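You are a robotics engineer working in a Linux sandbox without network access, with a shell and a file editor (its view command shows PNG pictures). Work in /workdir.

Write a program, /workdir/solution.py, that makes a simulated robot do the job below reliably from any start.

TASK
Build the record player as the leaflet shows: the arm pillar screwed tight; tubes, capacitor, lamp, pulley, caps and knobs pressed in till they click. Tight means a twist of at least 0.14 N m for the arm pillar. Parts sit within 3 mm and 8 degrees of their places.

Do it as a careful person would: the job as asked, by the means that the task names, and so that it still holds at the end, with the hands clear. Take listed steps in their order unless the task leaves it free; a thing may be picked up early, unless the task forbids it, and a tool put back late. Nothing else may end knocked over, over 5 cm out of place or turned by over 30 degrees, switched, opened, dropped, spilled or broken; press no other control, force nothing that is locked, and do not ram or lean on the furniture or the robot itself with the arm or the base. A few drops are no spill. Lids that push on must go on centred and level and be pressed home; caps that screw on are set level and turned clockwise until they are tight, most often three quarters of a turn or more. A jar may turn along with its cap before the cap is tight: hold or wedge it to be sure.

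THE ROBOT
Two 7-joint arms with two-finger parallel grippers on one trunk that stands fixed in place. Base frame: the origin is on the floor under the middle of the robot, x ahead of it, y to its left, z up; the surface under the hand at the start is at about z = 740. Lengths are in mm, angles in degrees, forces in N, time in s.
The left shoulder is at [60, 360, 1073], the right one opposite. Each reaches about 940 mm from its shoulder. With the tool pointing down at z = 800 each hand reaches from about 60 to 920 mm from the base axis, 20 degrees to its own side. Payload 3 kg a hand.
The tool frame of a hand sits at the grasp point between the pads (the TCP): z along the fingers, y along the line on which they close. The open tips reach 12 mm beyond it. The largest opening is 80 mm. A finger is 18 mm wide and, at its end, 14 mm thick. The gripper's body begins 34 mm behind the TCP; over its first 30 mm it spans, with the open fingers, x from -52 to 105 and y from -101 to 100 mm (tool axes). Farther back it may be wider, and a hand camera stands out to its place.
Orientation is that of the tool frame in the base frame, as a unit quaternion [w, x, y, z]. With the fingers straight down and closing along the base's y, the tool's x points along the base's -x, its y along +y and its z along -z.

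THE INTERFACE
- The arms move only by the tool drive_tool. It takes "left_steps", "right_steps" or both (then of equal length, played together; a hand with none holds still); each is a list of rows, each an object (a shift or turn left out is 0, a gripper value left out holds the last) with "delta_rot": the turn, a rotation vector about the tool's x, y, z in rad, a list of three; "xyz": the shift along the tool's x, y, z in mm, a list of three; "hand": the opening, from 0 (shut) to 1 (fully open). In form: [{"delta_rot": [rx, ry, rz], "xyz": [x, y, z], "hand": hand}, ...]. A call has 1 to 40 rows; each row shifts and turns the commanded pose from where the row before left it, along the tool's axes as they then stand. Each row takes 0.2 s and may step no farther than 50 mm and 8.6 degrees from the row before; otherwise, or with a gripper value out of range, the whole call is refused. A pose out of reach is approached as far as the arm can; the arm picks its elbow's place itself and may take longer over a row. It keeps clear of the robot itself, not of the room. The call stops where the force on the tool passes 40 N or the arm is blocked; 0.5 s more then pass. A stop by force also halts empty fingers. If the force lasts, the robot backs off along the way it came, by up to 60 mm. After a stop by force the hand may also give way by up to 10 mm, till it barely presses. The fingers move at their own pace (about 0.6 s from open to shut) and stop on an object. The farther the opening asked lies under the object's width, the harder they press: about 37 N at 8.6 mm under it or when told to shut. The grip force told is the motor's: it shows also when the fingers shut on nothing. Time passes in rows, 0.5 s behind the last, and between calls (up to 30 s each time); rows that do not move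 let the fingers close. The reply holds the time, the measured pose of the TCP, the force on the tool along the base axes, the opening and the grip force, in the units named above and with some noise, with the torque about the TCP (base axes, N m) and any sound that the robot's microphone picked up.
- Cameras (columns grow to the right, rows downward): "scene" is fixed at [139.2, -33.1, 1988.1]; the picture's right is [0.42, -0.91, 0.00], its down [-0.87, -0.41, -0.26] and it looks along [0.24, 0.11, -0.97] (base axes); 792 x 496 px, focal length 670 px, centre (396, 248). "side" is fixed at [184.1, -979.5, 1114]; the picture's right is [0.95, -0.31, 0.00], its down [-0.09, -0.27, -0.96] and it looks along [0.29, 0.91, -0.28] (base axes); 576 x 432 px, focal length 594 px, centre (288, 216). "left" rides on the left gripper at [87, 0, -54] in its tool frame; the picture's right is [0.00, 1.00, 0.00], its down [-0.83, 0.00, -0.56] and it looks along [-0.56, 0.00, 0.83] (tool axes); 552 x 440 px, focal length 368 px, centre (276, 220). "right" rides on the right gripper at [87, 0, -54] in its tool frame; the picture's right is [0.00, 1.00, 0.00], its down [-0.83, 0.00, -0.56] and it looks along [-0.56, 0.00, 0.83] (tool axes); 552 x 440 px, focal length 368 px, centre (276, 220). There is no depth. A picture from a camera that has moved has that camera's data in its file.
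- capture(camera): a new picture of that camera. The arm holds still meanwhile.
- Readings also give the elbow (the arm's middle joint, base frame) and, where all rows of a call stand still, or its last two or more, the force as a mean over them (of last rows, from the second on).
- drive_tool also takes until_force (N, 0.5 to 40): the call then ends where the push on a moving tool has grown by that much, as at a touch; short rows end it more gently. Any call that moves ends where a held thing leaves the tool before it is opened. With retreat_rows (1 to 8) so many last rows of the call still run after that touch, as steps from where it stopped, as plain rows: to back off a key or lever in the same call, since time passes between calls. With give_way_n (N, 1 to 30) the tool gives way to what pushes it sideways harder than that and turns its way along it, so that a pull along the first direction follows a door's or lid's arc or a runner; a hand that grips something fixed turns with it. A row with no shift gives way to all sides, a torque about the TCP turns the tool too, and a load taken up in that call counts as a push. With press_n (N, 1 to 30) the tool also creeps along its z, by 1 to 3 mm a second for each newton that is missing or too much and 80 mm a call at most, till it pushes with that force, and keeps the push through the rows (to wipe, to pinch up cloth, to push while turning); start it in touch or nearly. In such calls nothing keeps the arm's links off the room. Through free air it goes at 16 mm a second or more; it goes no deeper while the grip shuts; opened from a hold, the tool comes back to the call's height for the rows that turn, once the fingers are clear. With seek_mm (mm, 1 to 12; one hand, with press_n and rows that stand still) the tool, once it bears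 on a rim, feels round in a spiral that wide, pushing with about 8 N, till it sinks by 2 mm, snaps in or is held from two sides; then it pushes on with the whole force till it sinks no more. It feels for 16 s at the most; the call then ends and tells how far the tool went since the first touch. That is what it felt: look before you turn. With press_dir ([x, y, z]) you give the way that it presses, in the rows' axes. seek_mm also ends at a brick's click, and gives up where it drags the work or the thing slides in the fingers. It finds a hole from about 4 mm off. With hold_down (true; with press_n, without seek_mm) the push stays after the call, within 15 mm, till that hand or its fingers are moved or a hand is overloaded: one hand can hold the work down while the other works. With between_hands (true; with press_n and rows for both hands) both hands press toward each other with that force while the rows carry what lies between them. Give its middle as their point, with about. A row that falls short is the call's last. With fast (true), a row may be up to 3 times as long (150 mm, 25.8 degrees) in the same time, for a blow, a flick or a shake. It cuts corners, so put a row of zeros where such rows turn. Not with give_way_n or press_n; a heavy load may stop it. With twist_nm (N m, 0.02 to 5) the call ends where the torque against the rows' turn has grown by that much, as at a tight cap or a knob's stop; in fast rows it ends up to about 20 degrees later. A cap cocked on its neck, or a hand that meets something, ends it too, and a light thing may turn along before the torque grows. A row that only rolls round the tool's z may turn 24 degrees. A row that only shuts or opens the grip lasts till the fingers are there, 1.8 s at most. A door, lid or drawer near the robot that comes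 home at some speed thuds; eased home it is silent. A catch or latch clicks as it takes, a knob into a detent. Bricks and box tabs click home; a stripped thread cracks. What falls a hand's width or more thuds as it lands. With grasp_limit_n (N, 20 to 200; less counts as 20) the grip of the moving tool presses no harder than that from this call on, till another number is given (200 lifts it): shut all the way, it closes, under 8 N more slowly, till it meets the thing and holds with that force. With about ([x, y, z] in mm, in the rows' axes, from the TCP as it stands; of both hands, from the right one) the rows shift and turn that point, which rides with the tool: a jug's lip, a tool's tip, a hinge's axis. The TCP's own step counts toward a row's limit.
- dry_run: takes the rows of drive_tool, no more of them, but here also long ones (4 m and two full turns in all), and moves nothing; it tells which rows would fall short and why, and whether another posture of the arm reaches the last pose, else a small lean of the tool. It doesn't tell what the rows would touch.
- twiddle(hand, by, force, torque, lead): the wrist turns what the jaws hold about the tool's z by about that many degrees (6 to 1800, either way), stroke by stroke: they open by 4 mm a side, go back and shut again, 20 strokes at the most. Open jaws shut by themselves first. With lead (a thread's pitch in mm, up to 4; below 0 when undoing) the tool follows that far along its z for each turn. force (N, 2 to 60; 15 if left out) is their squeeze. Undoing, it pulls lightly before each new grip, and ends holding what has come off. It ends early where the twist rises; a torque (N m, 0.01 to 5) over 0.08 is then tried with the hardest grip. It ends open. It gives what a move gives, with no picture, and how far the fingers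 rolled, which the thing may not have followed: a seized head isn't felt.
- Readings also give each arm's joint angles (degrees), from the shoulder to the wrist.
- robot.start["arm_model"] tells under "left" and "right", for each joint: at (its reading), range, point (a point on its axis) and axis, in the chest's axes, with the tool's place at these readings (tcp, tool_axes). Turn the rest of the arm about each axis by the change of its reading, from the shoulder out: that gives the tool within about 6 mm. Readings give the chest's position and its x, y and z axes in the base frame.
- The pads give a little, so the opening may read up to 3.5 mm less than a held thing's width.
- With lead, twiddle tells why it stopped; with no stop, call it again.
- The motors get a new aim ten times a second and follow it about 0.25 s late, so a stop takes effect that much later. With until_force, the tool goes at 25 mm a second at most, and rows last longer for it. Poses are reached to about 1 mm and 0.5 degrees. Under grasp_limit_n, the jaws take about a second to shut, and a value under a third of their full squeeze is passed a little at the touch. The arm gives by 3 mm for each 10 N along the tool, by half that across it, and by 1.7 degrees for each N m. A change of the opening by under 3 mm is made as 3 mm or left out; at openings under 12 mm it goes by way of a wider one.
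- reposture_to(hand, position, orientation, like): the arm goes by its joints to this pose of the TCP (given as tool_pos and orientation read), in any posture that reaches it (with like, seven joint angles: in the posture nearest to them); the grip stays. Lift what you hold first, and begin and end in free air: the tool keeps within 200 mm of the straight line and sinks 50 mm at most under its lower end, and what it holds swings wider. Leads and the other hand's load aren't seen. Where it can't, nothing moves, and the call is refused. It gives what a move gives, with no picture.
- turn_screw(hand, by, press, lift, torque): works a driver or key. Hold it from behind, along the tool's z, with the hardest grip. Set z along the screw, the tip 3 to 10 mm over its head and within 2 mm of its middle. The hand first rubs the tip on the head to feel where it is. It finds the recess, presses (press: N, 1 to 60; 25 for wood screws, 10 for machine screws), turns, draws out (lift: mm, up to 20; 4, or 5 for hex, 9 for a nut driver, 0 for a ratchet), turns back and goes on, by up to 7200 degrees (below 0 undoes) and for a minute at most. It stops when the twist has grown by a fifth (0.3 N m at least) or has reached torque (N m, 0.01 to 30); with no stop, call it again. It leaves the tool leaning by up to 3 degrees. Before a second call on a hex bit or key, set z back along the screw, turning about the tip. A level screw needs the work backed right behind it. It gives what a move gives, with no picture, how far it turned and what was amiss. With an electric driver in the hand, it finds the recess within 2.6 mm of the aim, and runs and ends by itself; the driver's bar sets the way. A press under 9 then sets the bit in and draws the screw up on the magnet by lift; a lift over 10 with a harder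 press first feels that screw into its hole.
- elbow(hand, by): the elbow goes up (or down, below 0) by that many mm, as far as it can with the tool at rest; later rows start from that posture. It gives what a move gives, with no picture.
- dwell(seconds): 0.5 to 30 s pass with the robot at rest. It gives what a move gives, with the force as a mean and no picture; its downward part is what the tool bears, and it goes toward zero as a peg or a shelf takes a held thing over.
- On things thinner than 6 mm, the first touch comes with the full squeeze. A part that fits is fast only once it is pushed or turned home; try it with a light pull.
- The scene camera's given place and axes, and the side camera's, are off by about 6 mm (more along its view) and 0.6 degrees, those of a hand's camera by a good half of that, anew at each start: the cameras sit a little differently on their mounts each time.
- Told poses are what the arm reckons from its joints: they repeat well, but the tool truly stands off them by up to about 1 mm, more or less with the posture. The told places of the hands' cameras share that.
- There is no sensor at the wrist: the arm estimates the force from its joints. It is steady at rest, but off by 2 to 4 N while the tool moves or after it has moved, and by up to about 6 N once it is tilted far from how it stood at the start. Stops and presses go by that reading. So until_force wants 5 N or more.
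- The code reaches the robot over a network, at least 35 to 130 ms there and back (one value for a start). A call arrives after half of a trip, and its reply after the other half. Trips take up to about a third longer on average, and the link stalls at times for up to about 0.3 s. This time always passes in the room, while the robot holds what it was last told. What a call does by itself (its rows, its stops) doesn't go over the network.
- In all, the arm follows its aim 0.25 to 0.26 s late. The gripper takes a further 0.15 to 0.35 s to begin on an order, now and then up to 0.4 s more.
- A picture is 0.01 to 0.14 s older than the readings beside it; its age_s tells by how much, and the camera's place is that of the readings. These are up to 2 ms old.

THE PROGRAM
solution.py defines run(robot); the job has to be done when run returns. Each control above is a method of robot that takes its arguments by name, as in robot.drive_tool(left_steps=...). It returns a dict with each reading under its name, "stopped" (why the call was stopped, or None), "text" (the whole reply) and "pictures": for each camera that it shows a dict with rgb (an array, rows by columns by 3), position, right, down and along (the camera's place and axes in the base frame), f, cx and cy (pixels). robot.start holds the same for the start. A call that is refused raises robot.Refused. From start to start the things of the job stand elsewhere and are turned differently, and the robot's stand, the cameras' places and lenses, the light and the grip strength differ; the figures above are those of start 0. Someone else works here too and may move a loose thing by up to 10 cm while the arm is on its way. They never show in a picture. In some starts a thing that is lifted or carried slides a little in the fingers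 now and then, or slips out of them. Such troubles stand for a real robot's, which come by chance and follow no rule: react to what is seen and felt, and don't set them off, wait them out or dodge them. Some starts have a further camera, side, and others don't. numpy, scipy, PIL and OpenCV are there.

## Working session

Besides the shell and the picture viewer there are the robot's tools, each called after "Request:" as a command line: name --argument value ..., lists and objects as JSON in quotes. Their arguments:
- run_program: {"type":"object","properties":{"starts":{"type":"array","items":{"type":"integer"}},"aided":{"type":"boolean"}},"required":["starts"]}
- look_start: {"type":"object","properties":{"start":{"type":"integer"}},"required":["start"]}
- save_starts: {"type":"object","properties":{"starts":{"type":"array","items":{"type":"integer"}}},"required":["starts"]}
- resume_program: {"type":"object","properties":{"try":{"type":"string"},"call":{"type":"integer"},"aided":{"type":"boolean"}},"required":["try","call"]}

Start 0 reads:
time: 0.0
left_tool_pos: [470.7, 333.5, 1075.9]
left_orientation: [0.0, -0.001, 1.0, -0.001]
left_contact_force: [0.0, 0.0, 0.0]
left_wrist_torque: [0.0, 0.0, 0.0]
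left_grip_width: 80.1
left_grasp_force: 0.0
left_joint angles: [2.2, -23.9, 1.3, 142.7, 0.7, 61.3, 3.3]
left_elbow: [7.0, 360.0, 1394.9]
right_tool_pos: [409.0, -37.3, 1068.3]
right_orientation: [0.0, 0.0, 1.0, 0.0]
right_contact_force: [0.0, 0.0, 0.0]
right_wrist_torque: [0.0, 0.0, 0.0]
right_grip_width: 80.1
right_grasp_force: 0.1
right_joint angles: [36.9, -12.1, 5.7, 132.6, 1.4, 59.5, 41.7]
right_elbow: [65.9, -344.9, 1399.3]
chest position: [-0.0, 0.0, 1073.0]
chest axes: [[1.0, 0.0, 0.0], [0.0, 1.0, 0.0], [0.0, 0.0, 1.0]]
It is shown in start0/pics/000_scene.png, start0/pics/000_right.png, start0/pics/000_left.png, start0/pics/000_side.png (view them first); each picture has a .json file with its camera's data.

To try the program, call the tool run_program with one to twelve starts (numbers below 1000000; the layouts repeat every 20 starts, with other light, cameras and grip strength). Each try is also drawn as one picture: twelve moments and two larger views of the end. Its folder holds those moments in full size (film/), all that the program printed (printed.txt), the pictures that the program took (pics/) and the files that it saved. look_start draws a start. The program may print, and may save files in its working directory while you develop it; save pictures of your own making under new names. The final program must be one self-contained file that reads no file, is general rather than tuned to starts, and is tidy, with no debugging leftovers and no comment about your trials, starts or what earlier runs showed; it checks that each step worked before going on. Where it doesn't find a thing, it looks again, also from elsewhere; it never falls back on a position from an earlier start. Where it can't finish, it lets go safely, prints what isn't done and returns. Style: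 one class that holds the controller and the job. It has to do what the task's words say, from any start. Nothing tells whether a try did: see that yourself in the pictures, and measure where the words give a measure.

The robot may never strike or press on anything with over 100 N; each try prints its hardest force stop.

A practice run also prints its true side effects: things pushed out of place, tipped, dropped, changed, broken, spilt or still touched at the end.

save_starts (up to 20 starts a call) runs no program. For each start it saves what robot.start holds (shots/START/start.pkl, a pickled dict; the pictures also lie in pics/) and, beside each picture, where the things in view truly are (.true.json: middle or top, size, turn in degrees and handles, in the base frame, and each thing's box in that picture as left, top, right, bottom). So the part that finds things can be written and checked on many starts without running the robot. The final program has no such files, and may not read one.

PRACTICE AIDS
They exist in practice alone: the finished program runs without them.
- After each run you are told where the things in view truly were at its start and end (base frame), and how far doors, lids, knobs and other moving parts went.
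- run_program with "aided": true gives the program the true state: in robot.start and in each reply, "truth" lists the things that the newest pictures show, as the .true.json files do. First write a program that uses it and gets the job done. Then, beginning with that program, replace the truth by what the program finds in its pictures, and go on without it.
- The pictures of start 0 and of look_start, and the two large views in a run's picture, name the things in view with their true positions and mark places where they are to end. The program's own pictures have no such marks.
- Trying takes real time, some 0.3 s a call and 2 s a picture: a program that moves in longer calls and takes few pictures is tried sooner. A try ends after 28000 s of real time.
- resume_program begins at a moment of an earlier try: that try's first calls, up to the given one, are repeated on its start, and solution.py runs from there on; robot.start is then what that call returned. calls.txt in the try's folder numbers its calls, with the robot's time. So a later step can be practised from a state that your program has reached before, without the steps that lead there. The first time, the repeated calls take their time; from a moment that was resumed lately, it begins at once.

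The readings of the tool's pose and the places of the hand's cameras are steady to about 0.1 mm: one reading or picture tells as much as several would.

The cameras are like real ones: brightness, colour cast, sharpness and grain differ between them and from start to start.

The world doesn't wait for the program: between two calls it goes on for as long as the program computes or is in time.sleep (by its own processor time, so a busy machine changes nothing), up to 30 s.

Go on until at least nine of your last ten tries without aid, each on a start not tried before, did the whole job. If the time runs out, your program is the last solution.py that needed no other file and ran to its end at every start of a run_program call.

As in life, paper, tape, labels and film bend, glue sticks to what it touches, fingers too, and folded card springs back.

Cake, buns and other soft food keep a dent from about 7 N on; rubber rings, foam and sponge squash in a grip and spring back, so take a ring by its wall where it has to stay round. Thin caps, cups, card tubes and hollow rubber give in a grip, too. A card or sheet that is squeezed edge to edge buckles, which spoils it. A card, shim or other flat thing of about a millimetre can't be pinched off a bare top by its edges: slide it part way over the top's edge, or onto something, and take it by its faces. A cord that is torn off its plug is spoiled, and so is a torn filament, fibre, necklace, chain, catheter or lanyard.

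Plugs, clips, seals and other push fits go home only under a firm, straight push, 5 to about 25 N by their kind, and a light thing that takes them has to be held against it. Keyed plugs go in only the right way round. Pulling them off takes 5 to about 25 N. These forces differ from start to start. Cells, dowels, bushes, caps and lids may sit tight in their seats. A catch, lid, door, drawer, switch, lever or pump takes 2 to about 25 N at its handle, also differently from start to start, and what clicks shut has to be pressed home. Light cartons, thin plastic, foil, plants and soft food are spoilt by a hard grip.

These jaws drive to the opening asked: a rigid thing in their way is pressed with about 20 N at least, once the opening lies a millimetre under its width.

```bash
cd /workdir; ls -laR . | head -100; nproc; free -g; python3 -c "import cv2, scipy, numpy; print(cv2.__version__, scipy.__version__, numpy.__version__)"; python3 --version
```

```text
.:
total 16
drwxr-xr-x  4 agent agent 4096 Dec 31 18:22 .
drwxr-xr-x 22 root  root  4096 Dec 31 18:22 ..
drwxr-xr-x  2 agent agent 4096 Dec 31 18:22 pics
drwxr-xr-x  3 agent agent 4096 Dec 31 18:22 start0

./pics:
total 8
drwxr-xr-x 2 agent agent 4096 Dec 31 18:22 .
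drwxr-xr-x 4 agent agent 4096 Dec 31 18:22 ..

./start0:
total 12
drwxr-xr-x 3 agent agent 4096 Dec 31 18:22 .
drwxr-xr-x 4 agent agent 4096 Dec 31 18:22 ..
drwxr-xr-x 2 agent agent 4096 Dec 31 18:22 pics

./start0/pics:
total 1736
drwxr-xr-x 2 agent agent   4096 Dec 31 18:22 .
drwxr-xr-x 3 agent agent   4096 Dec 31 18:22 ..
-rw-r--r-- 1 agent agent    194 Jan  1  1970 000_left.json
-rw-r--r-- 1 agent agent 353091 Jan  1  1970 000_left.png
-rw-r--r-- 1 agent agent    194 Jan  1  1970 000_right.json
-rw-r--r-- 1 agent agent 342685 Jan  1  1970 000_right.png
-rw-r--r-- 1 agent agent    196 Jan  1  1970 000_scene.json
-rw-r--r-- 1 agent agent 686047 Jan  1  1970 000_scene.png
-rw-r--r-- 1 agent agent    197 Jan  1  1970 000_side.json
-rw-r--r-- 1 agent agent 362368 Jan  1  1970 000_side.png
2
               total        used        free      shared  buff/cache   available
Mem:               3           0           3           0           0           3
Swap:              0           0           0
4.12.0 1.16.1 2.3.5
Python 3.13.15
```

View /workdir/start0/pics/000_scene.png

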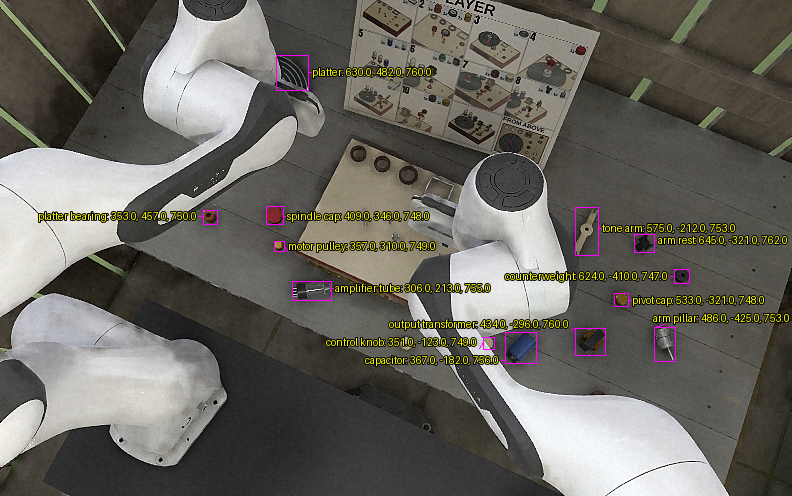

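View /workdir/start0/pics/000_right.png

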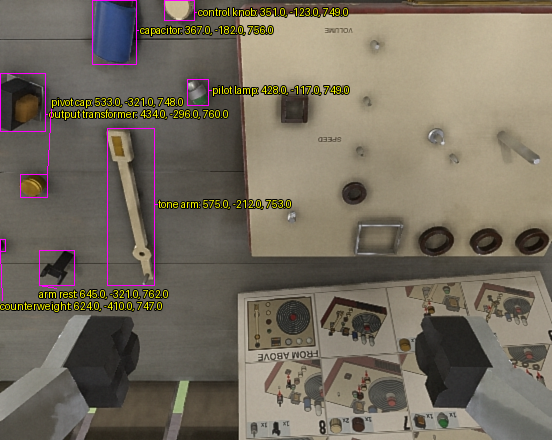

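View /workdir/start0/pics/000_left.png

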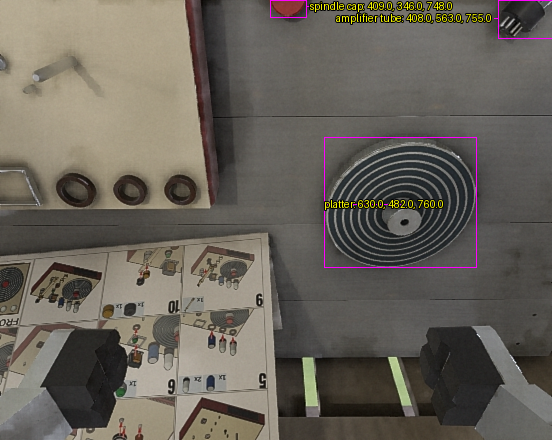

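View /workdir/start0/pics/000_side.png

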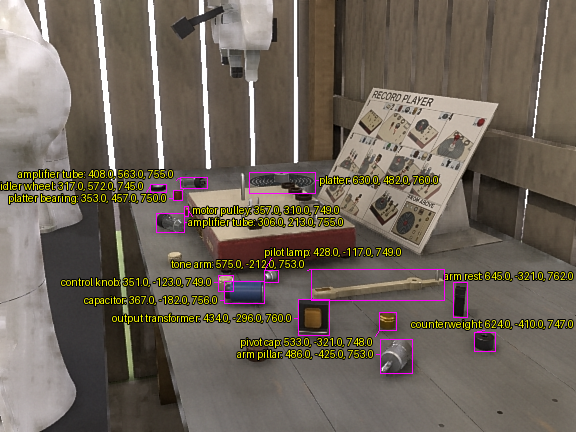

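Request:
save_starts --starts '[0,1,2,3,4,5,6,7,8,9,10,11,12,13,14,15,16,17,18,19]'

```text
shots/0: start.pkl, pics/000_scene.true.json, pics/000_right.true.json, pics/000_left.true.json, pics/000_side.true.json
shots/1: start.pkl, pics/000_scene.true.json, pics/000_right.true.json, pics/000_left.true.json, pics/000_side.true.json
shots/2: start.pkl, pics/000_scene.true.json, pics/000_right.true.json, pics/000_left.true.json, pics/000_side.true.json
shots/3: start.pkl, pics/000_scene.true.json, pics/000_right.true.json, pics/000_left.true.json, pics/000_side.true.json
shots/4: start.pkl, pics/000_scene.true.json, pics/000_right.true.json, pics/000_left.true.json, pics/000_side.true.json
shots/5: start.pkl, pics/000_scene.true.json, pics/000_right.true.json, pics/000_left.true.json, pics/000_side.true.json
shots/6: start.pkl, pics/000_scene.true.json, pics/000_right.true.json, pics/000_left.true.json, pics/000_side.true.json
shots/7: start.pkl, pics/000_scene.true.json, pics/000_right.true.json, pics/000_left.true.json, pics/000_side.true.json
shots/8: start.pkl, pics/000_scene.true.json, pics/000_right.true.json, pics/000_left.true.json, pics/000_side.true.json
shots/9: start.pkl, pics/000_scene.true.json, pics/000_right.true.json, pics/000_left.true.json, pics/000_side.true.json
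shots/10: start.pkl, pics/000_scene.true.json, pics/000_right.true.json, pics/000_left.true.json, pics/000_side.true.json
shots/11: start.pkl, pics/000_scene.true.json, pics/000_right.true.json, pics/000_left.true.json, pics/000_side.true.json
shots/12: start.pkl, pics/000_scene.true.json, pics/000_right.true.json, pics/000_left.true.json, pics/000_side.true.json
shots/13: start.pkl, pics/000_scene.true.json, pics/000_right.true.json, pics/000_left.true.json, pics/000_side.true.json
shots/14: start.pkl, pics/000_scene.true.json, pics/000_right.true.json, pics/000_left.true.json, pics/000_side.true.json
shots/15: start.pkl, pics/000_scene.true.json, pics/000_right.true.json, pics/000_left.true.json, pics/000_side.true.json
shots/16: start.pkl, pics/000_scene.true.json, pics/000_right.true.json, pics/000_left.true.json, pics/000_side.true.json
shots/17: start.pkl, pics/000_scene.true.json, pics/000_right.true.json, pics/000_left.true.json, pics/000_side.true.json
shots/18: start.pkl, pics/000_scene.true.json, pics/000_right.true.json, pics/000_left.true.json, pics/000_side.true.json
shots/19: start.pkl, pics/000_scene.true.json, pics/000_right.true.json, pics/000_left.true.json, pics/000_side.true.json
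```

```bash
cd /workdir; cat start0/pics/*.json; ls -R shots | head -40
```

```text
{"position": [384.7, 332.9, 1129.7], "right": [-0.0026, 1.0, -0.0012], "down": [0.8277, 0.0028, 0.5613], "along": [0.5613, 0.0004, -0.8277], "f": 368.5, "cx": 276.0, "cy": 220.0, "age_s": 0.038}{"position": [321.9, -36.5, 1123.0], "right": [0.0005, 1.0, 0.0001], "down": [0.8273, -0.0005, 0.5618], "along": [0.5618, -0.0002, -0.8273], "f": 368.5, "cx": 276.0, "cy": 220.0, "age_s": 0.032}{"position": [139.2, -33.1, 1988.1], "right": [0.4242, -0.9056, 0.0], "down": [-0.8741, -0.4094, -0.2613], "along": [0.2367, 0.1109, -0.9652], "f": 669.9, "cx": 396.0, "cy": 248.0, "age_s": 0.085}{"position": [184.1, -979.5, 1114.0], "right": [0.9517, -0.3071, 0.0], "down": [-0.0873, -0.2705, -0.9587], "along": [0.2944, 0.9124, -0.2843], "f": 593.5, "cx": 288.0, "cy": 216.0, "age_s": 0.107}shots:
0
1
10
11
12
13
14
15
16
17
18
19
2
3
4
5
6
7
8
9

shots/0:
pics
start.pkl

shots/0/pics:
000_left.json
000_left.png
000_left.true.json
000_right.json
000_right.png
000_right.true.json
000_scene.json
000_scene.png
000_scene.true.json
000_side.json
000_side.png
000_side.true.json
```

```bash
cd /workdir; for c in scene right left side; do echo == $c; cat shots/0/pics/000_$c.true.json; echo; done; python3 -c "
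import pickle
s=pickle.load(open('shots/0/start.pkl','rb'))
for k,v in s.items():
    if k=='pictures':
        for c,p in v.items(): print(c,{a:(b if a!='rgb' else b.shape) for a,b in p.items()})
    else: print(k,repr(v))
"
```

```text
== scene
{"time_s": 0.0, "things": [{"name": "idler wheel", "centre": [317.0, 572.0, 745.0], "size": [41.0, 41.0, 11.0], "yaw": -54.0, "tilt": 0, "foot_top_z": [740.0, 751.0]}, {"name": "platter bearing", "centre": [353.0, 457.0, 750.0], "size": [22.0, 22.0, 21.0], "yaw": -75.0, "tilt": 0, "foot_top_z": [740.0, 761.0], "box": [203, 210, 217, 224]}, {"name": "platter", "centre": [630.0, 482.0, 760.0], "size": [175.0, 175.0, 40.0], "yaw": 54.0, "tilt": 0, "foot_top_z": [740.0, 780.0], "box": [276, 55, 308, 90]}, {"name": "output transformer", "centre": [434.0, -296.0, 760.0], "size": [40.0, 34.0, 40.0], "yaw": 157.0, "tilt": 0, "foot_top_z": [740.0, 780.0], "box": [575, 328, 605, 355]}, {"name": "arm rest", "centre": [645.0, -321.0, 762.0], "size": [26.0, 14.0, 44.0], "yaw": -128.0, "tilt": 0, "foot_top_z": [740.0, 784.0], "box": [634, 234, 654, 252]}, {"name": "tone arm", "centre": [575.0, -212.0, 753.0], "size": [24.0, 218.0, 26.0], "yaw": -92.0, "tilt": 0, "foot_top_z": [740.0, 766.0], "box": [575, 207, 598, 255]}, {"name": "counterweight", "centre": [624.0, -410.0, 747.0], "size": [24.0, 24.0, 15.0], "yaw": 156.0, "tilt": 0, "foot_top_z": [740.0, 755.0], "box": [674, 269, 689, 283]}, {"name": "motor pulley", "centre": [357.0, 310.0, 749.0], "size": [16.0, 16.0, 18.0], "yaw": 47.0, "tilt": 0, "foot_top_z": [740.0, 758.0], "box": [274, 241, 284, 251]}, {"name": "spindle cap", "centre": [409.0, 346.0, 748.0], "size": [32.0, 32.0, 16.0], "yaw": 93.0, "tilt": 0, "foot_top_z": [740.0, 756.0], "box": [266, 206, 283, 224]}, {"name": "amplifier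 tube", "centre": [408.0, 563.0, 755.0], "size": [31.0, 31.0, 73.0], "yaw": 145.0, "tilt": 94, "foot_top_z": [737.0, 773.0]}, {"name": "amplifier tube", "centre": [306.0, 213.0, 755.0], "size": [31.0, 31.0, 73.0], "yaw": -56.0, "tilt": 94, "foot_top_z": [737.0, 773.0], "box": [292, 281, 331, 300]}, {"name": "capacitor", "centre": [367.0, -182.0, 756.0], "size": [32.0, 32.0, 57.0], "yaw": 159.0, "tilt": 90, "foot_top_z": [740.0, 772.0], "box": [505, 332, 536, 363]}, {"name": "pilot lamp", "centre": [428.0, -117.0, 749.0], "size": [18.0, 18.0, 24.0], "yaw": 23.0, "tilt": 90, "foot_top_z": [740.0, 758.0]}, {"name": "arm pillar", "centre": [486.0, -425.0, 753.0], "size": [27.0, 27.0, 60.0], "yaw": -137.0, "tilt": 90, "foot_top_z": [740.0, 767.0], "box": [654, 327, 675, 361]}, {"name": "pivot cap", "centre": [533.0, -321.0, 748.0], "size": [22.0, 22.0, 17.0], "yaw": 133.0, "tilt": 0, "foot_top_z": [740.0, 757.0], "box": [614, 293, 628, 306]}, {"name": "control knob", "centre": [351.0, -123.0, 749.0], "size": [23.0, 23.0, 18.0], "yaw": -47.0, "tilt": 0, "foot_top_z": [740.0, 758.0], "box": [483, 337, 494, 349]}]}
== right
{"time_s": 0.0, "things": [{"name": "idler wheel", "centre": [317.0, 572.0, 745.0], "size": [41.0, 41.0, 11.0], "yaw": -54.0, "tilt": 0, "foot_top_z": [740.0, 751.0]}, {"name": "platter bearing", "centre": [353.0, 457.0, 750.0], "size": [22.0, 22.0, 21.0], "yaw": -75.0, "tilt": 0, "foot_top_z": [740.0, 761.0]}, {"name": "platter", "centre": [630.0, 482.0, 760.0], "size": [175.0, 175.0, 40.0], "yaw": 54.0, "tilt": 0, "foot_top_z": [740.0, 780.0]}, {"name": "output transformer", "centre": [434.0, -296.0, 760.0], "size": [40.0, 34.0, 40.0], "yaw": 157.0, "tilt": 0, "foot_top_z": [740.0, 780.0], "box": [0, 73, 45, 131]}, {"name": "arm rest", "centre": [645.0, -321.0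, 762.0], "size": [26.0, 14.0, 44.0], "yaw": -128.0, "tilt": 0, "foot_top_z": [740.0, 784.0], "box": [39, 250, 74, 285]}, {"name": "tone arm", "centre": [575.0, -212.0, 753.0], "size": [24.0, 218.0, 26.0], "yaw": -92.0, "tilt": 0, "foot_top_z": [740.0, 766.0], "box": [107, 128, 154, 285]}, {"name": "counterweight", "centre": [624.0, -410.0, 747.0], "size": [24.0, 24.0, 15.0], "yaw": 156.0, "tilt": 0, "foot_top_z": [740.0, 755.0], "box": [0, 239, 5, 251]}, {"name": "motor pulley", "centre": [357.0, 310.0, 749.0], "size": [16.0, 16.0, 18.0], "yaw": 47.0, "tilt": 0, "foot_top_z": [740.0, 758.0]}, {"name": "spindle cap", "centre": [409.0, 346.0, 748.0], "size": [32.0, 32.0, 16.0], "yaw": 93.0, "tilt": 0, "foot_top_z": [740.0, 756.0]}, {"name": "amplifier tube", "centre": [408.0, 563.0, 755.0], "size": [31.0, 31.0, 73.0], "yaw": 145.0, "tilt": 94, "foot_top_z": [737.0, 773.0]}, {"name": "amplifier tube", "centre": [306.0, 213.0, 755.0], "size": [31.0, 31.0, 73.0], "yaw": -56.0, "tilt": 94, "foot_top_z": [737.0, 773.0]}, {"name": "capacitor", "centre": [367.0, -182.0, 756.0], "size": [32.0, 32.0, 57.0], "yaw": 159.0, "tilt": 90, "foot_top_z": [740.0, 772.0], "box": [92, 0, 136, 64]}, {"name": "pilot lamp", "centre": [428.0, -117.0, 749.0], "size": [18.0, 18.0, 24.0], "yaw": 23.0, "tilt": 90, "foot_top_z": [740.0, 758.0], "box": [187, 79, 208, 105]}, {"name": "arm pillar", "centre": [486.0, -425.0, 753.0], "size": [27.0, 27.0, 60.0], "yaw": -137.0, "tilt": 90, "foot_top_z": [740.0, 767.0]}, {"name": "pivot cap", "centre": [533.0, -321.0, 748.0], "size": [22.0, 22.0, 17.0], "yaw": 133.0, "tilt": 0, "foot_top_z": [740.0, 757.0], "box": [20, 174, 47, 197]}, {"name": "control knob", "centre": [351.0, -123.0, 749.0], "size": [23.0, 23.0, 18.0], "yaw": -47.0, "tilt": 0, "foot_top_z":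 [740.0, 758.0], "box": [164, 0, 194, 20]}]}
== left
{"time_s": 0.0, "things": [{"name": "idler wheel", "centre": [317.0, 572.0, 745.0], "size": [41.0, 41.0, 11.0], "yaw": -54.0, "tilt": 0, "foot_top_z": [740.0, 751.0]}, {"name": "platter bearing", "centre": [353.0, 457.0, 750.0], "size": [22.0, 22.0, 21.0], "yaw": -75.0, "tilt": 0, "foot_top_z": [740.0, 761.0]}, {"name": "platter", "centre": [630.0, 482.0, 760.0], "size": [175.0, 175.0, 40.0], "yaw": 54.0, "tilt": 0, "foot_top_z": [740.0, 780.0], "box": [324, 137, 476, 267]}, {"name": "output transformer", "centre": [434.0, -296.0, 760.0], "size": [40.0, 34.0, 40.0], "yaw": 157.0, "tilt": 0, "foot_top_z": [740.0, 780.0]}, {"name": "arm rest", "centre": [645.0, -321.0, 762.0], "size": [26.0, 14.0, 44.0], "yaw": -128.0, "tilt": 0, "foot_top_z": [740.0, 784.0]}, {"name": "tone arm", "centre": [575.0, -212.0, 753.0], "size": [24.0, 218.0, 26.0], "yaw": -92.0, "tilt": 0, "foot_top_z": [740.0, 766.0]}, {"name": "counterweight", "centre": [624.0, -410.0, 747.0], "size": [24.0, 24.0, 15.0], "yaw": 156.0, "tilt": 0, "foot_top_z": [740.0, 755.0]}, {"name": "motor pulley", "centre": [357.0, 310.0, 749.0], "size": [16.0, 16.0, 18.0], "yaw": 47.0, "tilt": 0, "foot_top_z": [740.0, 758.0]}, {"name": "spindle cap", "centre": [409.0, 346.0, 748.0], "size": [32.0, 32.0, 16.0], "yaw": 93.0, "tilt": 0, "foot_top_z": [740.0, 756.0], "box": [270, 0, 306, 17]}, {"name": "amplifier tube", "centre": [408.0, 563.0, 755.0], "size": [31.0, 31.0, 73.0], "yaw": 145.0, "tilt": 94, "foot_top_z": [737.0, 773.0], "box": [498, 0, 552, 38]}, {"name": "amplifier tube", "centre": [306.0, 213.0, 755.0], "size": [31.0, 31.0, 73.0], "yaw": -56.0, "tilt": 94, "foot_top_z": [737.0, 773.0]}, {"name": "capacitor", "centre": [367.0, -182.0, 756.0], "size": [32.0, 32.0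, 57.0], "yaw": 159.0, "tilt": 90, "foot_top_z": [740.0, 772.0]}, {"name": "pilot lamp", "centre": [428.0, -117.0, 749.0], "size": [18.0, 18.0, 24.0], "yaw": 23.0, "tilt": 90, "foot_top_z": [740.0, 758.0]}, {"name": "arm pillar", "centre": [486.0, -425.0, 753.0], "size": [27.0, 27.0, 60.0], "yaw": -137.0, "tilt": 90, "foot_top_z": [740.0, 767.0]}, {"name": "pivot cap", "centre": [533.0, -321.0, 748.0], "size": [22.0, 22.0, 17.0], "yaw": 133.0, "tilt": 0, "foot_top_z": [740.0, 757.0]}, {"name": "control knob", "centre": [351.0, -123.0, 749.0], "size": [23.0, 23.0, 18.0], "yaw": -47.0, "tilt": 0, "foot_top_z": [740.0, 758.0]}]}
== side
{"time_s": 0.0, "things": [{"name": "idler wheel", "centre": [317.0, 572.0, 745.0], "size": [41.0, 41.0, 11.0], "yaw": -54.0, "tilt": 0, "foot_top_z": [740.0, 751.0], "box": [150, 184, 166, 192]}, {"name": "platter bearing", "centre": [353.0, 457.0, 750.0], "size": [22.0, 22.0, 21.0], "yaw": -75.0, "tilt": 0, "foot_top_z": [740.0, 761.0], "box": [173, 190, 182, 200]}, {"name": "platter", "centre": [630.0, 482.0, 760.0], "size": [175.0, 175.0, 40.0], "yaw": 54.0, "tilt": 0, "foot_top_z": [740.0, 780.0], "box": [249, 172, 315, 193]}, {"name": "output transformer", "centre": [434.0, -296.0, 760.0], "size": [40.0, 34.0, 40.0], "yaw": 157.0, "tilt": 0, "foot_top_z": [740.0, 780.0], "box": [298, 299, 329, 335]}, {"name": "arm rest", "centre": [645.0, -321.0, 762.0], "size": [26.0, 14.0, 44.0], "yaw": -128.0, "tilt": 0, "foot_top_z": [740.0, 784.0], "box": [453, 282, 467, 317]}, {"name": "tone arm", "centre": [575.0, -212.0, 753.0], "size": [24.0, 218.0, 26.0], "yaw": -92.0, "tilt": 0, "foot_top_z": [740.0, 766.0], "box": [311, 269, 444, 300]}, {"name": "counterweight", "centre": [624.0, -410.0, 747.0], "size": [24.0, 24.0, 15.0], "yaw": 156.0, "tilt":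 0, "foot_top_z": [740.0, 755.0], "box": [474, 332, 495, 351]}, {"name": "motor pulley", "centre": [357.0, 310.0, 749.0], "size": [16.0, 16.0, 18.0], "yaw": 47.0, "tilt": 0, "foot_top_z": [740.0, 758.0], "box": [184, 206, 188, 216]}, {"name": "spindle cap", "centre": [409.0, 346.0, 748.0], "size": [32.0, 32.0, 16.0], "yaw": 93.0, "tilt": 0, "foot_top_z": [740.0, 756.0]}, {"name": "amplifier tube", "centre": [408.0, 563.0, 755.0], "size": [31.0, 31.0, 73.0], "yaw": 145.0, "tilt": 94, "foot_top_z": [737.0, 773.0], "box": [180, 177, 207, 188]}, {"name": "amplifier tube", "centre": [306.0, 213.0, 755.0], "size": [31.0, 31.0, 73.0], "yaw": -56.0, "tilt": 94, "foot_top_z": [737.0, 773.0], "box": [156, 213, 184, 232]}, {"name": "capacitor", "centre": [367.0, -182.0, 756.0], "size": [32.0, 32.0, 57.0], "yaw": 159.0, "tilt": 90, "foot_top_z": [740.0, 772.0], "box": [224, 281, 264, 303]}, {"name": "pilot lamp", "centre": [428.0, -117.0, 749.0], "size": [18.0, 18.0, 24.0], "yaw": 23.0, "tilt": 90, "foot_top_z": [740.0, 758.0], "box": [264, 270, 278, 282]}, {"name": "arm pillar", "centre": [486.0, -425.0, 753.0], "size": [27.0, 27.0, 60.0], "yaw": -137.0, "tilt": 90, "foot_top_z": [740.0, 767.0], "box": [380, 339, 412, 373]}, {"name": "pivot cap", "centre": [533.0, -321.0, 748.0], "size": [22.0, 22.0, 17.0], "yaw": 133.0, "tilt": 0, "foot_top_z": [740.0, 757.0], "box": [379, 312, 396, 330]}, {"name": "control knob", "centre": [351.0, -123.0, 749.0], "size": [23.0, 23.0, 18.0], "yaw": -47.0, "tilt": 0, "foot_top_z": [740.0, 758.0], "box": [218, 275, 233, 291]}]}
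stopped None
text 'time: 0.0\nleft_tool_pos: [470.7, 333.5, 1075.9]\nleft_orientation: [0.0, -0.001, 1.0, -0.001]\nleft_contact_force: [0.0, 0.0, 0.0]\nleft_wrist_torque: [0.0, 0.0, 0.0]\nleft_grip_width: 80.1\nleft_grasp_force: 0.0\nleft_joint angles: [2.2, -23.9, 1.3, 142.7, 0.7, 61.3, 3.3]\nleft_elbow: [7.0, 360.0, 1394.9]\nright_tool_pos: [409.0, -37.3, 1068.3]\nright_orientation: [0.0, 0.0, 1.0, 0.0]\nright_contact_force: [0.0, 0.0, 0.0]\nright_wrist_torque: [0.0, 0.0, 0.0]\nright_grip_width: 80.1\nright_grasp_force: 0.1\nright_joint angles: [36.9, -12.1, 5.7, 132.6, 1.4, 59.5, 41.7]\nright_elbow: [65.9, -344.9, 1399.3]\nchest position: [-0.0, 0.0, 1073.0]\nchest axes: [[1.0, 0.0, 0.0], [0.0, 1.0, 0.0], [0.0, 0.0, 1.0]]'
time 0.0
left_tool_pos [470.7, 333.5, 1075.9]
left_orientation [0.0, -0.001, 1.0, -0.001]
left_contact_force [0.0, 0.0, 0.0]
left_wrist_torque [0.0, 0.0, 0.0]
left_grip_width 80.1
left_grasp_force 0.0
left_joint angles [2.2, -23.9, 1.3, 142.7, 0.7, 61.3, 3.3]
left_elbow [7.0, 360.0, 1394.9]
right_tool_pos [409.0, -37.3, 1068.3]
right_orientation [0.0, 0.0, 1.0, 0.0]
right_contact_force [0.0, 0.0, 0.0]
right_wrist_torque [0.0, 0.0, 0.0]
right_grip_width 80.1
right_grasp_force 0.1
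right_joint angles [36.9, -12.1, 5.7, 132.6, 1.4, 59.5, 41.7]
right_elbow [65.9, -344.9, 1399.3]
chest position [-0.0, 0.0, 1073.0]
chest axes [[1.0, 0.0, 0.0], [0.0, 1.0, 0.0], [0.0, 0.0, 1.0]]
scene {'position': array([ 139.2,  -33.1, 1988.1]), 'right': array([ 0.4242, -0.9056,  0.    ]), 'down': array([-0.8741, -0.4094, -0.2613]), 'along': array([ 0.2367,  0.1109, -0.9652]), 'f': 669.9, 'cx': 396.0, 'cy': 248.0, 'age_s': 0.085, 'rgb': (496, 792, 3)}
right {'position': array([ 321.9,  -36.5, 1123. ]), 'right': array([5.e-04, 1.e+00, 1.e-04]), 'down': array([ 8.273e-01, -5.000e-04,  5.618e-01]), 'along': array([ 5.618e-01, -2.000e-04, -8.273e-01]), 'f': 368.5, 'cx': 276.0, 'cy': 220.0, 'age_s': 0.032, 'rgb': (440, 552, 3)}
left {'position': array([ 384.7,  332.9, 1129.7]), 'right': array([-0.0026,  1.    , -0.0012]), 'down': array([0.8277, 0.0028, 0.5613]), 'along': array([ 5.613e-01,  4.000e-04, -8.277e-01]), 'f': 368.5, 'cx': 276.0, 'cy': 220.0, 'age_s': 0.038, 'rgb': (440, 552, 3)}
side {'position': array([ 184.1, -979.5, 1114. ]), 'right': array([ 0.9517, -0.3071,  0.    ]), 'down': array([-0.0873, -0.2705, -0.9587]), 'along': array([ 0.2944,  0.9124, -0.2843]), 'f': 593.5, 'cx': 288.0, 'cy': 216.0, 'age_s': 0.107, 'rgb': (432, 576, 3)}
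arm_model {'left': {'at': [2.23, -23.94, 1.32, 142.67, 0.69, 61.28, 3.25], 'range': [[-164.0, 164.0], [-99.0, 99.0], [-164.0, 164.0], [6.0, 174.0], [-164.0, 164.0], [-33.0, 179.0], [-209.0, 119.0]], 'point': [[60.0, 360.0, 0.0], [60.0, 360.0, 0.0], [-68.1, 365.0, 288.8], [7.1, 360.2, 322.3], [382.9, 338.6, 210.0], [382.9, 338.6, 210.0], [470.7, 333.7, 103.0]], 'axis': [[0.0, 0.0, -1.0], [0.0389, 0.9992, 0.0], [0.4055, -0.0158, -0.914], [0.0599, 0.9982, 0.0094], [-0.8756, 0.0481, 0.4807], [0.0542, 0.9985, -0.0012], [0.0003, 0.0012, 1.0]], 'slides': [False, False, False, False, False, False, False], 'tcp': [470.7, 333.6, 3.0], 'tool_axes': [[-1.0, -0.0026, 0.0003], [-0.0026, 1.0, -0.0012], [-0.0003, -0.0012, -1.0]]}, 'right': {'at': [36.87, -12.14, 5.66, 132.6, 1.38, 59.46, 41.73], 'range': [[-164.0, 164.0], [-99.0, 99.0], [-164.0, 164.0], [6.0, 174.0], [-164.0, 164.0], [-33.0, 179.0], [-209.0, 119.0]], 'point': [[60.0, -360.0, 0.0], [60.0, -360.0, 0.0], [6.8, -399.9, 308.9], [66.1, -345.2, 326.2], [343.1, -95.8, 202.3], [343.1, -95.8, 202.3], [408.8, -37.2, 95.4]], 'axis': [[0.0, 0.0, 1.0], [-0.6, 0.8, 0.0], [-0.1683, -0.1262, 0.9776], [-0.6742, 0.7383, -0.0207], [0.6433, 0.5732, -0.5076], [-0.6652, 0.7466, 0.0001], [0.0003, 0.0004, -1.0]], 'slides': [False, False, False, False, False, False, False], 'tcp': [408.9, -37.2, -4.6], 'tool_axes': [[-1.0, 0.0004, -0.0003], [0.0004, 1.0, 0.0004], [0.0003, 0.0004, -1.0]]}}
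```

```bash
cd /workdir; mkdir -p dev view; cat > dev/montage.py <<'EOF'
import pickle, numpy as np, cv2, json
from PIL import Image
ims=[]
for i in range(20):
    s=pickle.load(open(f'shots/{i}/start.pkl','rb'))
    print(i, list(s['pictures']), s['left_tool_pos'], s['right_tool_pos'], s['chest position'], s['pictures']['scene']['position'], s['pictures']['scene']['f'], s['pictures']['left']['f'], s['pictures']['scene']['rgb'].shape)
    im=s['pictures']['scene']['rgb'].copy()
    cv2.putText(im,str(i),(10,40),0,1.2,(255,255,0),2)
    ims.append(im)
for k in range(5):
    a=ims[4*k:4*k+4]
    Image.fromarray(np.vstack([np.hstack(a[:2]),np.hstack(a[2:])])).save(f'view/m{k}.png')
EOF
python3 dev/montage.py
python3 - <<'EOF'
import json
for i in range(20):
    t=json.load(open(f'/workdir/shots/{i}/pics/000_scene.true.json'))['things']
    print('---',i,len(t))
    for x in t: print('  ',x['name'],x['centre'],x['size'],x['yaw'],x['tilt'],x['foot_top_z'],[k for k in x if k not in('name','centre','size','yaw','tilt','foot_top_z','box')] or '')
    if i>3: break
EOF
```

```text
0 ['scene', 'right', 'left', 'side'] [470.7, 333.5, 1075.9] [409.0, -37.3, 1068.3] [-0.0, 0.0, 1073.0] [ 139.2  -33.1 1988.1] 669.9 368.5 (496, 792, 3)
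1 ['scene', 'right', 'left', 'side'] [575.5, 119.2, 1072.6] [492.5, -271.6, 1110.9] [0.0, 0.0, 1073.0] [ -101.8 -1349.9  1972.6] 681.4 368.5 (496, 792, 3)
2 ['scene', 'right', 'left', 'side'] [607.5, 262.8, 1076.5] [515.0, -254.6, 1063.5] [0.0, 0.0, 1072.9] [ 886.7 -627.2 1512.6] 493.7 368.5 (496, 792, 3)
3 ['scene', 'right', 'left', 'side'] [409.3, 32.5, 1083.5] [370.4, -357.9, 1102.7] [-0.1, -0.0, 1073.0] [ 437.   219.8 2291.4] 625.6 368.5 (496, 792, 3)
4 ['scene', 'right', 'left', 'side'] [628.5, 287.8, 1086.2] [639.4, -258.7, 1092.3] [0.1, 0.1, 1073.0] [ 355.4  317.6 1978.5] 593.7 368.5 (496, 792, 3)
5 ['scene', 'right', 'left', 'side'] [447.6, 341.0, 1080.6] [483.9, -35.3, 1038.8] [0.0, -0.0, 1073.0] [ -85.7   11.2 1503.3] 301.9 368.5 (496, 792, 3)
6 ['scene', 'right', 'left', 'side'] [506.7, 196.3, 1045.5] [559.0, -192.3, 1072.0] [0.0, 0.0, 1072.9] [ 333.3  268.  2302.8] 681.4 368.5 (496, 792, 3)
7 ['scene', 'right', 'left', 'side'] [518.4, 98.3, 1090.1] [517.6, -365.2, 1018.7] [0.0, 0.0, 1073.0] [ 433.8  127.6 1888. ] 500.5 368.5 (496, 792, 3)
8 ['scene', 'right', 'left', 'side'] [666.9, 176.6, 1011.6] [608.1, -320.7, 1092.8] [0.0, 0.0, 1073.0] [ 770.1  391.4 2240.6] 659.8 368.5 (496, 792, 3)
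9 ['scene', 'right', 'left', 'side'] [604.1, 106.6, 1111.6] [475.7, -249.0, 1044.2] [0.1, 0.1, 1072.8] [ 376.8  270.8 1893.5] 550.2 368.5 (496, 792, 3)
10 ['scene', 'right', 'left', 'side'] [588.4, 220.4, 1085.4] [498.4, -262.6, 1077.0] [-0.1, 0.0, 1073.0] [ 798.1  -10.9 1956.3] 638.9 368.5 (496, 792, 3)
11 ['scene', 'right', 'left', 'side'] [521.3, 254.5, 1105.0] [620.9, -226.4, 1013.6] [-0.1, 0.0, 1073.0] [ 188.5  253.6 1907. ] 611.5 368.5 (496, 792, 3)
12 ['scene', 'right', 'left', 'side'] [530.9, 104.1, 1022.8] [487.1, -328.4, 1021.7] [0.2, -0.1, 1073.0] [1009.8 -415.2 1704.7] 559.2 368.5 (496, 792, 3)
13 ['scene', 'right', 'left', 'side'] [484.0, 34.3, 1084.5] [532.0, -437.3, 1042.3] [-0.0, -0.1, 1073.0] [ 169.   -32.8 1875.7] 681.4 368.5 (496, 792, 3)
14 ['scene', 'right', 'left', 'side'] [664.3, 127.2, 1048.4] [562.3, -371.2, 1074.7] [-0.0, 0.1, 1073.0] [ 143.8 -739.5 1590.5] 681.4 368.5 (496, 792, 3)
15 ['scene', 'right', 'left', 'side'] [668.6, 160.8, 1072.8] [539.9, -275.9, 1006.1] [-0.1, 0.0, 1073.1] [1045.6 -457.1 1717.6] 515.6 368.5 (496, 792, 3)
16 ['scene', 'right', 'left', 'side'] [612.3, -8.5, 1095.5] [419.6, -421.8, 1092.3] [-0.1, 0.1, 1073.0] [  266.8 -1052.2  1459.9] 532.4 368.5 (496, 792, 3)
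17 ['scene', 'right', 'left', 'side'] [635.9, 279.5, 1104.4] [482.9, -203.9, 1043.8] [0.1, -0.0, 1073.0] [ 442.   178.5 1973.3] 552.5 368.5 (496, 792, 3)
18 ['scene', 'right', 'left', 'side'] [611.4, 20.3, 1034.6] [428.0, -465.6, 1036.4] [0.1, -0.0, 1073.0] [ 746.2  -56.8 2329.2] 681.4 368.5 (496, 792, 3)
19 ['scene', 'right', 'left', 'side'] [495.4, 170.7, 1094.8] [591.3, -337.8, 1047.0] [-0.0, 0.1, 1073.0] [ 323.9  127.8 1916.8] 557.2 368.5 (496, 792, 3)
--- 0 16
   idler wheel [317.0, 572.0, 745.0] [41.0, 41.0, 11.0] -54.0 0 [740.0, 751.0] 
   platter bearing [353.0, 457.0, 750.0] [22.0, 22.0, 21.0] -75.0 0 [740.0, 761.0] 
   platter [630.0, 482.0, 760.0] [175.0, 175.0, 40.0] 54.0 0 [740.0, 780.0] 
   output transformer [434.0, -296.0, 760.0] [40.0, 34.0, 40.0] 157.0 0 [740.0, 780.0] 
   arm rest [645.0, -321.0, 762.0] [26.0, 14.0, 44.0] -128.0 0 [740.0, 784.0] 
   tone arm [575.0, -212.0, 753.0] [24.0, 218.0, 26.0] -92.0 0 [740.0, 766.0] 
   counterweight [624.0, -410.0, 747.0] [24.0, 24.0, 15.0] 156.0 0 [740.0, 755.0] 
   motor pulley [357.0, 310.0, 749.0] [16.0, 16.0, 18.0] 47.0 0 [740.0, 758.0] 
   spindle cap [409.0, 346.0, 748.0] [32.0, 32.0, 16.0] 93.0 0 [740.0, 756.0] 
   amplifier tube [408.0, 563.0, 755.0] [31.0, 31.0, 73.0] 145.0 94 [737.0, 773.0] 
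   amplifier tube [306.0, 213.0, 755.0] [31.0, 31.0, 73.0] -56.0 94 [737.0, 773.0] 
   capacitor [367.0, -182.0, 756.0] [32.0, 32.0, 57.0] 159.0 90 [740.0, 772.0] 
   pilot lamp [428.0, -117.0, 749.0] [18.0, 18.0, 24.0] 23.0 90 [740.0, 758.0] 
   arm pillar [486.0, -425.0, 753.0] [27.0, 27.0, 60.0] -137.0 90 [740.0, 767.0] 
   pivot cap [533.0, -321.0, 748.0] [22.0, 22.0, 17.0] 133.0 0 [740.0, 757.0] 
   control knob [351.0, -123.0, 749.0] [23.0, 23.0, 18.0] -47.0 0 [740.0, 758.0] 
--- 1 16
   idler wheel [541.0, 312.0, 745.0] [41.0, 41.0, 11.0] -7.0 0 [740.0, 751.0] 
   platter bearing [399.0, 441.0, 750.0] [22.0, 22.0, 21.0] -12.0 0 [740.0, 761.0] 
   platter [696.0, 293.0, 760.0] [175.0, 175.0, 40.0] 163.0 0 [740.0, 780.0] 
   output transformer [463.0, -424.0, 760.0] [40.0, 34.0, 40.0] 7.0 0 [740.0, 780.0] 
   arm rest [680.0, -381.0, 762.0] [26.0, 14.0, 44.0] -18.0 0 [740.0, 784.0] 
   tone arm [591.0, -262.0, 753.0] [24.0, 218.0, 26.0] -88.0 0 [740.0, 766.0] 
   counterweight [518.0, -345.0, 747.0] [24.0, 24.0, 15.0] 106.0 0 [740.0, 755.0] 
   motor pulley [534.0, 175.0, 749.0] [16.0, 16.0, 18.0] -142.0 0 [740.0, 758.0] 
   spindle cap [510.0, 452.0, 748.0] [32.0, 32.0, 16.0] -146.0 0 [740.0, 756.0] 
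   amplifier tube [399.0, 206.0, 755.0] [31.0, 31.0, 73.0] -144.0 94 [737.0, 773.0] 
   amplifier tube [391.0, -41.0, 755.0] [31.0, 31.0, 73.0] 101.0 94 [737.0, 773.0] 
   capacitor [673.0, -554.0, 756.0] [32.0, 32.0, 57.0] 68.0 90 [740.0, 772.0] 
   pilot lamp [504.0, -545.0, 749.0] [18.0, 18.0, 24.0] 152.0 90 [740.0, 758.0] 
   arm pillar [399.0, -116.0, 753.0] [27.0, 27.0, 60.0] -9.0 90 [740.0, 767.0] 
   pivot cap [433.0, -476.0, 748.0] [22.0, 22.0, 17.0] 7.0 0 [740.0, 757.0] 
   control knob [763.0, -328.0, 749.0] [23.0, 23.0, 18.0] -60.0 0 [740.0, 758.0] 
--- 2 16
   idler wheel [362.0, 374.0, 745.0] [41.0, 41.0, 11.0] 28.0 0 [740.0, 751.0] 
   platter bearing [441.0, 338.0, 750.0] [22.0, 22.0, 21.0] 77.0 0 [740.0, 761.0] 
   platter [687.0, 493.0, 760.0] [175.0, 175.0, 40.0] 67.0 0 [740.0, 780.0] 
   output transformer [834.0, -166.0, 760.0] [40.0, 34.0, 40.0] 136.0 0 [740.0, 780.0] 
   arm rest [513.0, -264.0, 762.0] [26.0, 14.0, 44.0] 127.0 0 [740.0, 784.0] 
   tone arm [543.0, -138.0, 753.0] [24.0, 218.0, 26.0] -89.0 0 [740.0, 766.0] 
   counterweight [760.0, -257.0, 747.0] [24.0, 24.0, 15.0] 76.0 0 [740.0, 755.0] 
   motor pulley [455.0, 489.0, 749.0] [16.0, 16.0, 18.0] -44.0 0 [740.0, 758.0] 
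   spindle cap [753.0, 139.0, 748.0] [32.0, 32.0, 16.0] 50.0 0 [740.0, 756.0] 
   amplifier tube [490.0, 415.0, 755.0] [31.0, 31.0, 73.0] 133.0 94 [737.0, 773.0] 
   amplifier tube [448.0, 614.0, 755.0] [31.0, 31.0, 73.0] -95.0 94 [737.0, 773.0] 
   capacitor [716.0, -147.0, 756.0] [32.0, 32.0, 57.0] 127.0 90 [740.0, 772.0] 
   pilot lamp [404.0, -186.0, 749.0] [18.0, 18.0, 24.0] 96.0 90 [740.0, 758.0] 
   arm pillar [351.0, -282.0, 753.0] [27.0, 27.0, 60.0] 143.0 90 [740.0, 767.0] 
   pivot cap [569.0, -196.0, 748.0] [22.0, 22.0, 17.0] -164.0 0 [740.0, 757.0] 
   control knob [722.0, -329.0, 749.0] [23.0, 23.0, 18.0] -20.0 0 [740.0, 758.0] 
--- 3 16
   idler wheel [405.0, 261.0, 745.0] [41.0, 41.0, 11.0] 59.0 0 [740.0, 751.0] 
   platter bearing [329.0, 173.0, 750.0] [22.0, 22.0, 21.0] -87.0 0 [740.0, 761.0] 
   platter [637.0, 330.0, 760.0] [175.0, 175.0, 40.0] 158.0 0 [740.0, 780.0] 
   output transformer [366.0, -322.0, 760.0] [40.0, 34.0, 40.0] -125.0 0 [740.0, 780.0] 
   arm rest [316.0, -186.0, 762.0] [26.0, 14.0, 44.0] -177.0 0 [740.0, 784.0] 
   tone arm [502.0, -251.0, 753.0] [24.0, 218.0, 26.0] 94.0 0 [740.0, 766.0] 
   counterweight [542.0, -480.0, 747.0] [24.0, 24.0, 15.0] 43.0 0 [740.0, 755.0] 
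   motor pulley [464.0, 354.0, 749.0] [16.0, 16.0, 18.0] -56.0 0 [740.0, 758.0] 
   spindle cap [309.0, -109.0, 748.0] [32.0, 32.0, 16.0] 16.0 0 [740.0, 756.0] 
   amplifier tube [301.0, 366.0, 755.0] [31.0, 31.0, 73.0] -122.0 94 [737.0, 773.0] 
   amplifier tube [439.0, 468.0, 755.0] [31.0, 31.0, 73.0] -53.0 94 [737.0, 773.0] 
   capacitor [411.0, -407.0, 756.0] [32.0, 32.0, 57.0] -13.0 90 [740.0, 772.0] 
   pilot lamp [406.0, -456.0, 749.0] [18.0, 18.0, 24.0] -14.0 90 [740.0, 758.0] 
   arm pillar [596.0, -313.0, 753.0] [27.0, 27.0, 60.0] -174.0 90 [740.0, 767.0] 
   pivot cap [485.0, -457.0, 748.0] [22.0, 22.0, 17.0] 72.0 0 [740.0, 757.0] 
   control knob [682.0, -352.0, 749.0] [23.0, 23.0, 18.0] -152.0 0 [740.0, 758.0] 
--- 4 16
   idler wheel [458.0, 342.0, 745.0] [41.0, 41.0, 11.0] -131.0 0 [740.0, 751.0] 
   platter bearing [469.0, 499.0, 750.0] [22.0, 22.0, 21.0] -161.0 0 [740.0, 761.0] 
   platter [812.0, 427.0, 760.0] [175.0, 175.0, 40.0] -149.0 0 [740.0, 780.0] 
   output transformer [689.0, -426.0, 760.0] [40.0, 34.0, 40.0] -71.0 0 [740.0, 780.0] 
   arm rest [449.0, 7.0, 762.0] [26.0, 14.0, 44.0] 21.0 0 [740.0, 784.0] 
   tone arm [568.0, -272.0, 753.0] [24.0, 218.0, 26.0] -90.0 0 [740.0, 766.0] 
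   counterweight [474.0, -187.0, 747.0] [24.0, 24.0, 15.0] -50.0 0 [740.0, 755.0] 
   motor pulley [449.0, 403.0, 749.0] [16.0, 16.0, 18.0] -87.0 0 [740.0, 758.0] 
   spindle cap [646.0, 385.0, 748.0] [32.0, 32.0, 16.0] 47.0 0 [740.0, 756.0] 
   amplifier tube [453.0, 183.0, 755.0] [31.0, 31.0, 73.0] 37.0 94 [737.0, 773.0] 
   amplifier tube [626.0, 278.0, 755.0] [31.0, 31.0, 73.0] -153.0 94 [737.0, 773.0] 
   capacitor [599.0, -482.0, 756.0] [32.0, 32.0, 57.0] 149.0 90 [740.0, 772.0] 
   pilot lamp [480.0, -353.0, 749.0] [18.0, 18.0, 24.0] 117.0 90 [740.0, 758.0] 
   arm pillar [677.0, -353.0, 753.0] [27.0, 27.0, 60.0] -131.0 90 [740.0, 767.0] 
   pivot cap [847.0, -237.0, 748.0] [22.0, 22.0, 17.0] 35.0 0 [740.0, 757.0] 
   control knob [792.0, -278.0, 749.0] [23.0, 23.0, 18.0] 36.0 0 [740.0, 758.0] 
```

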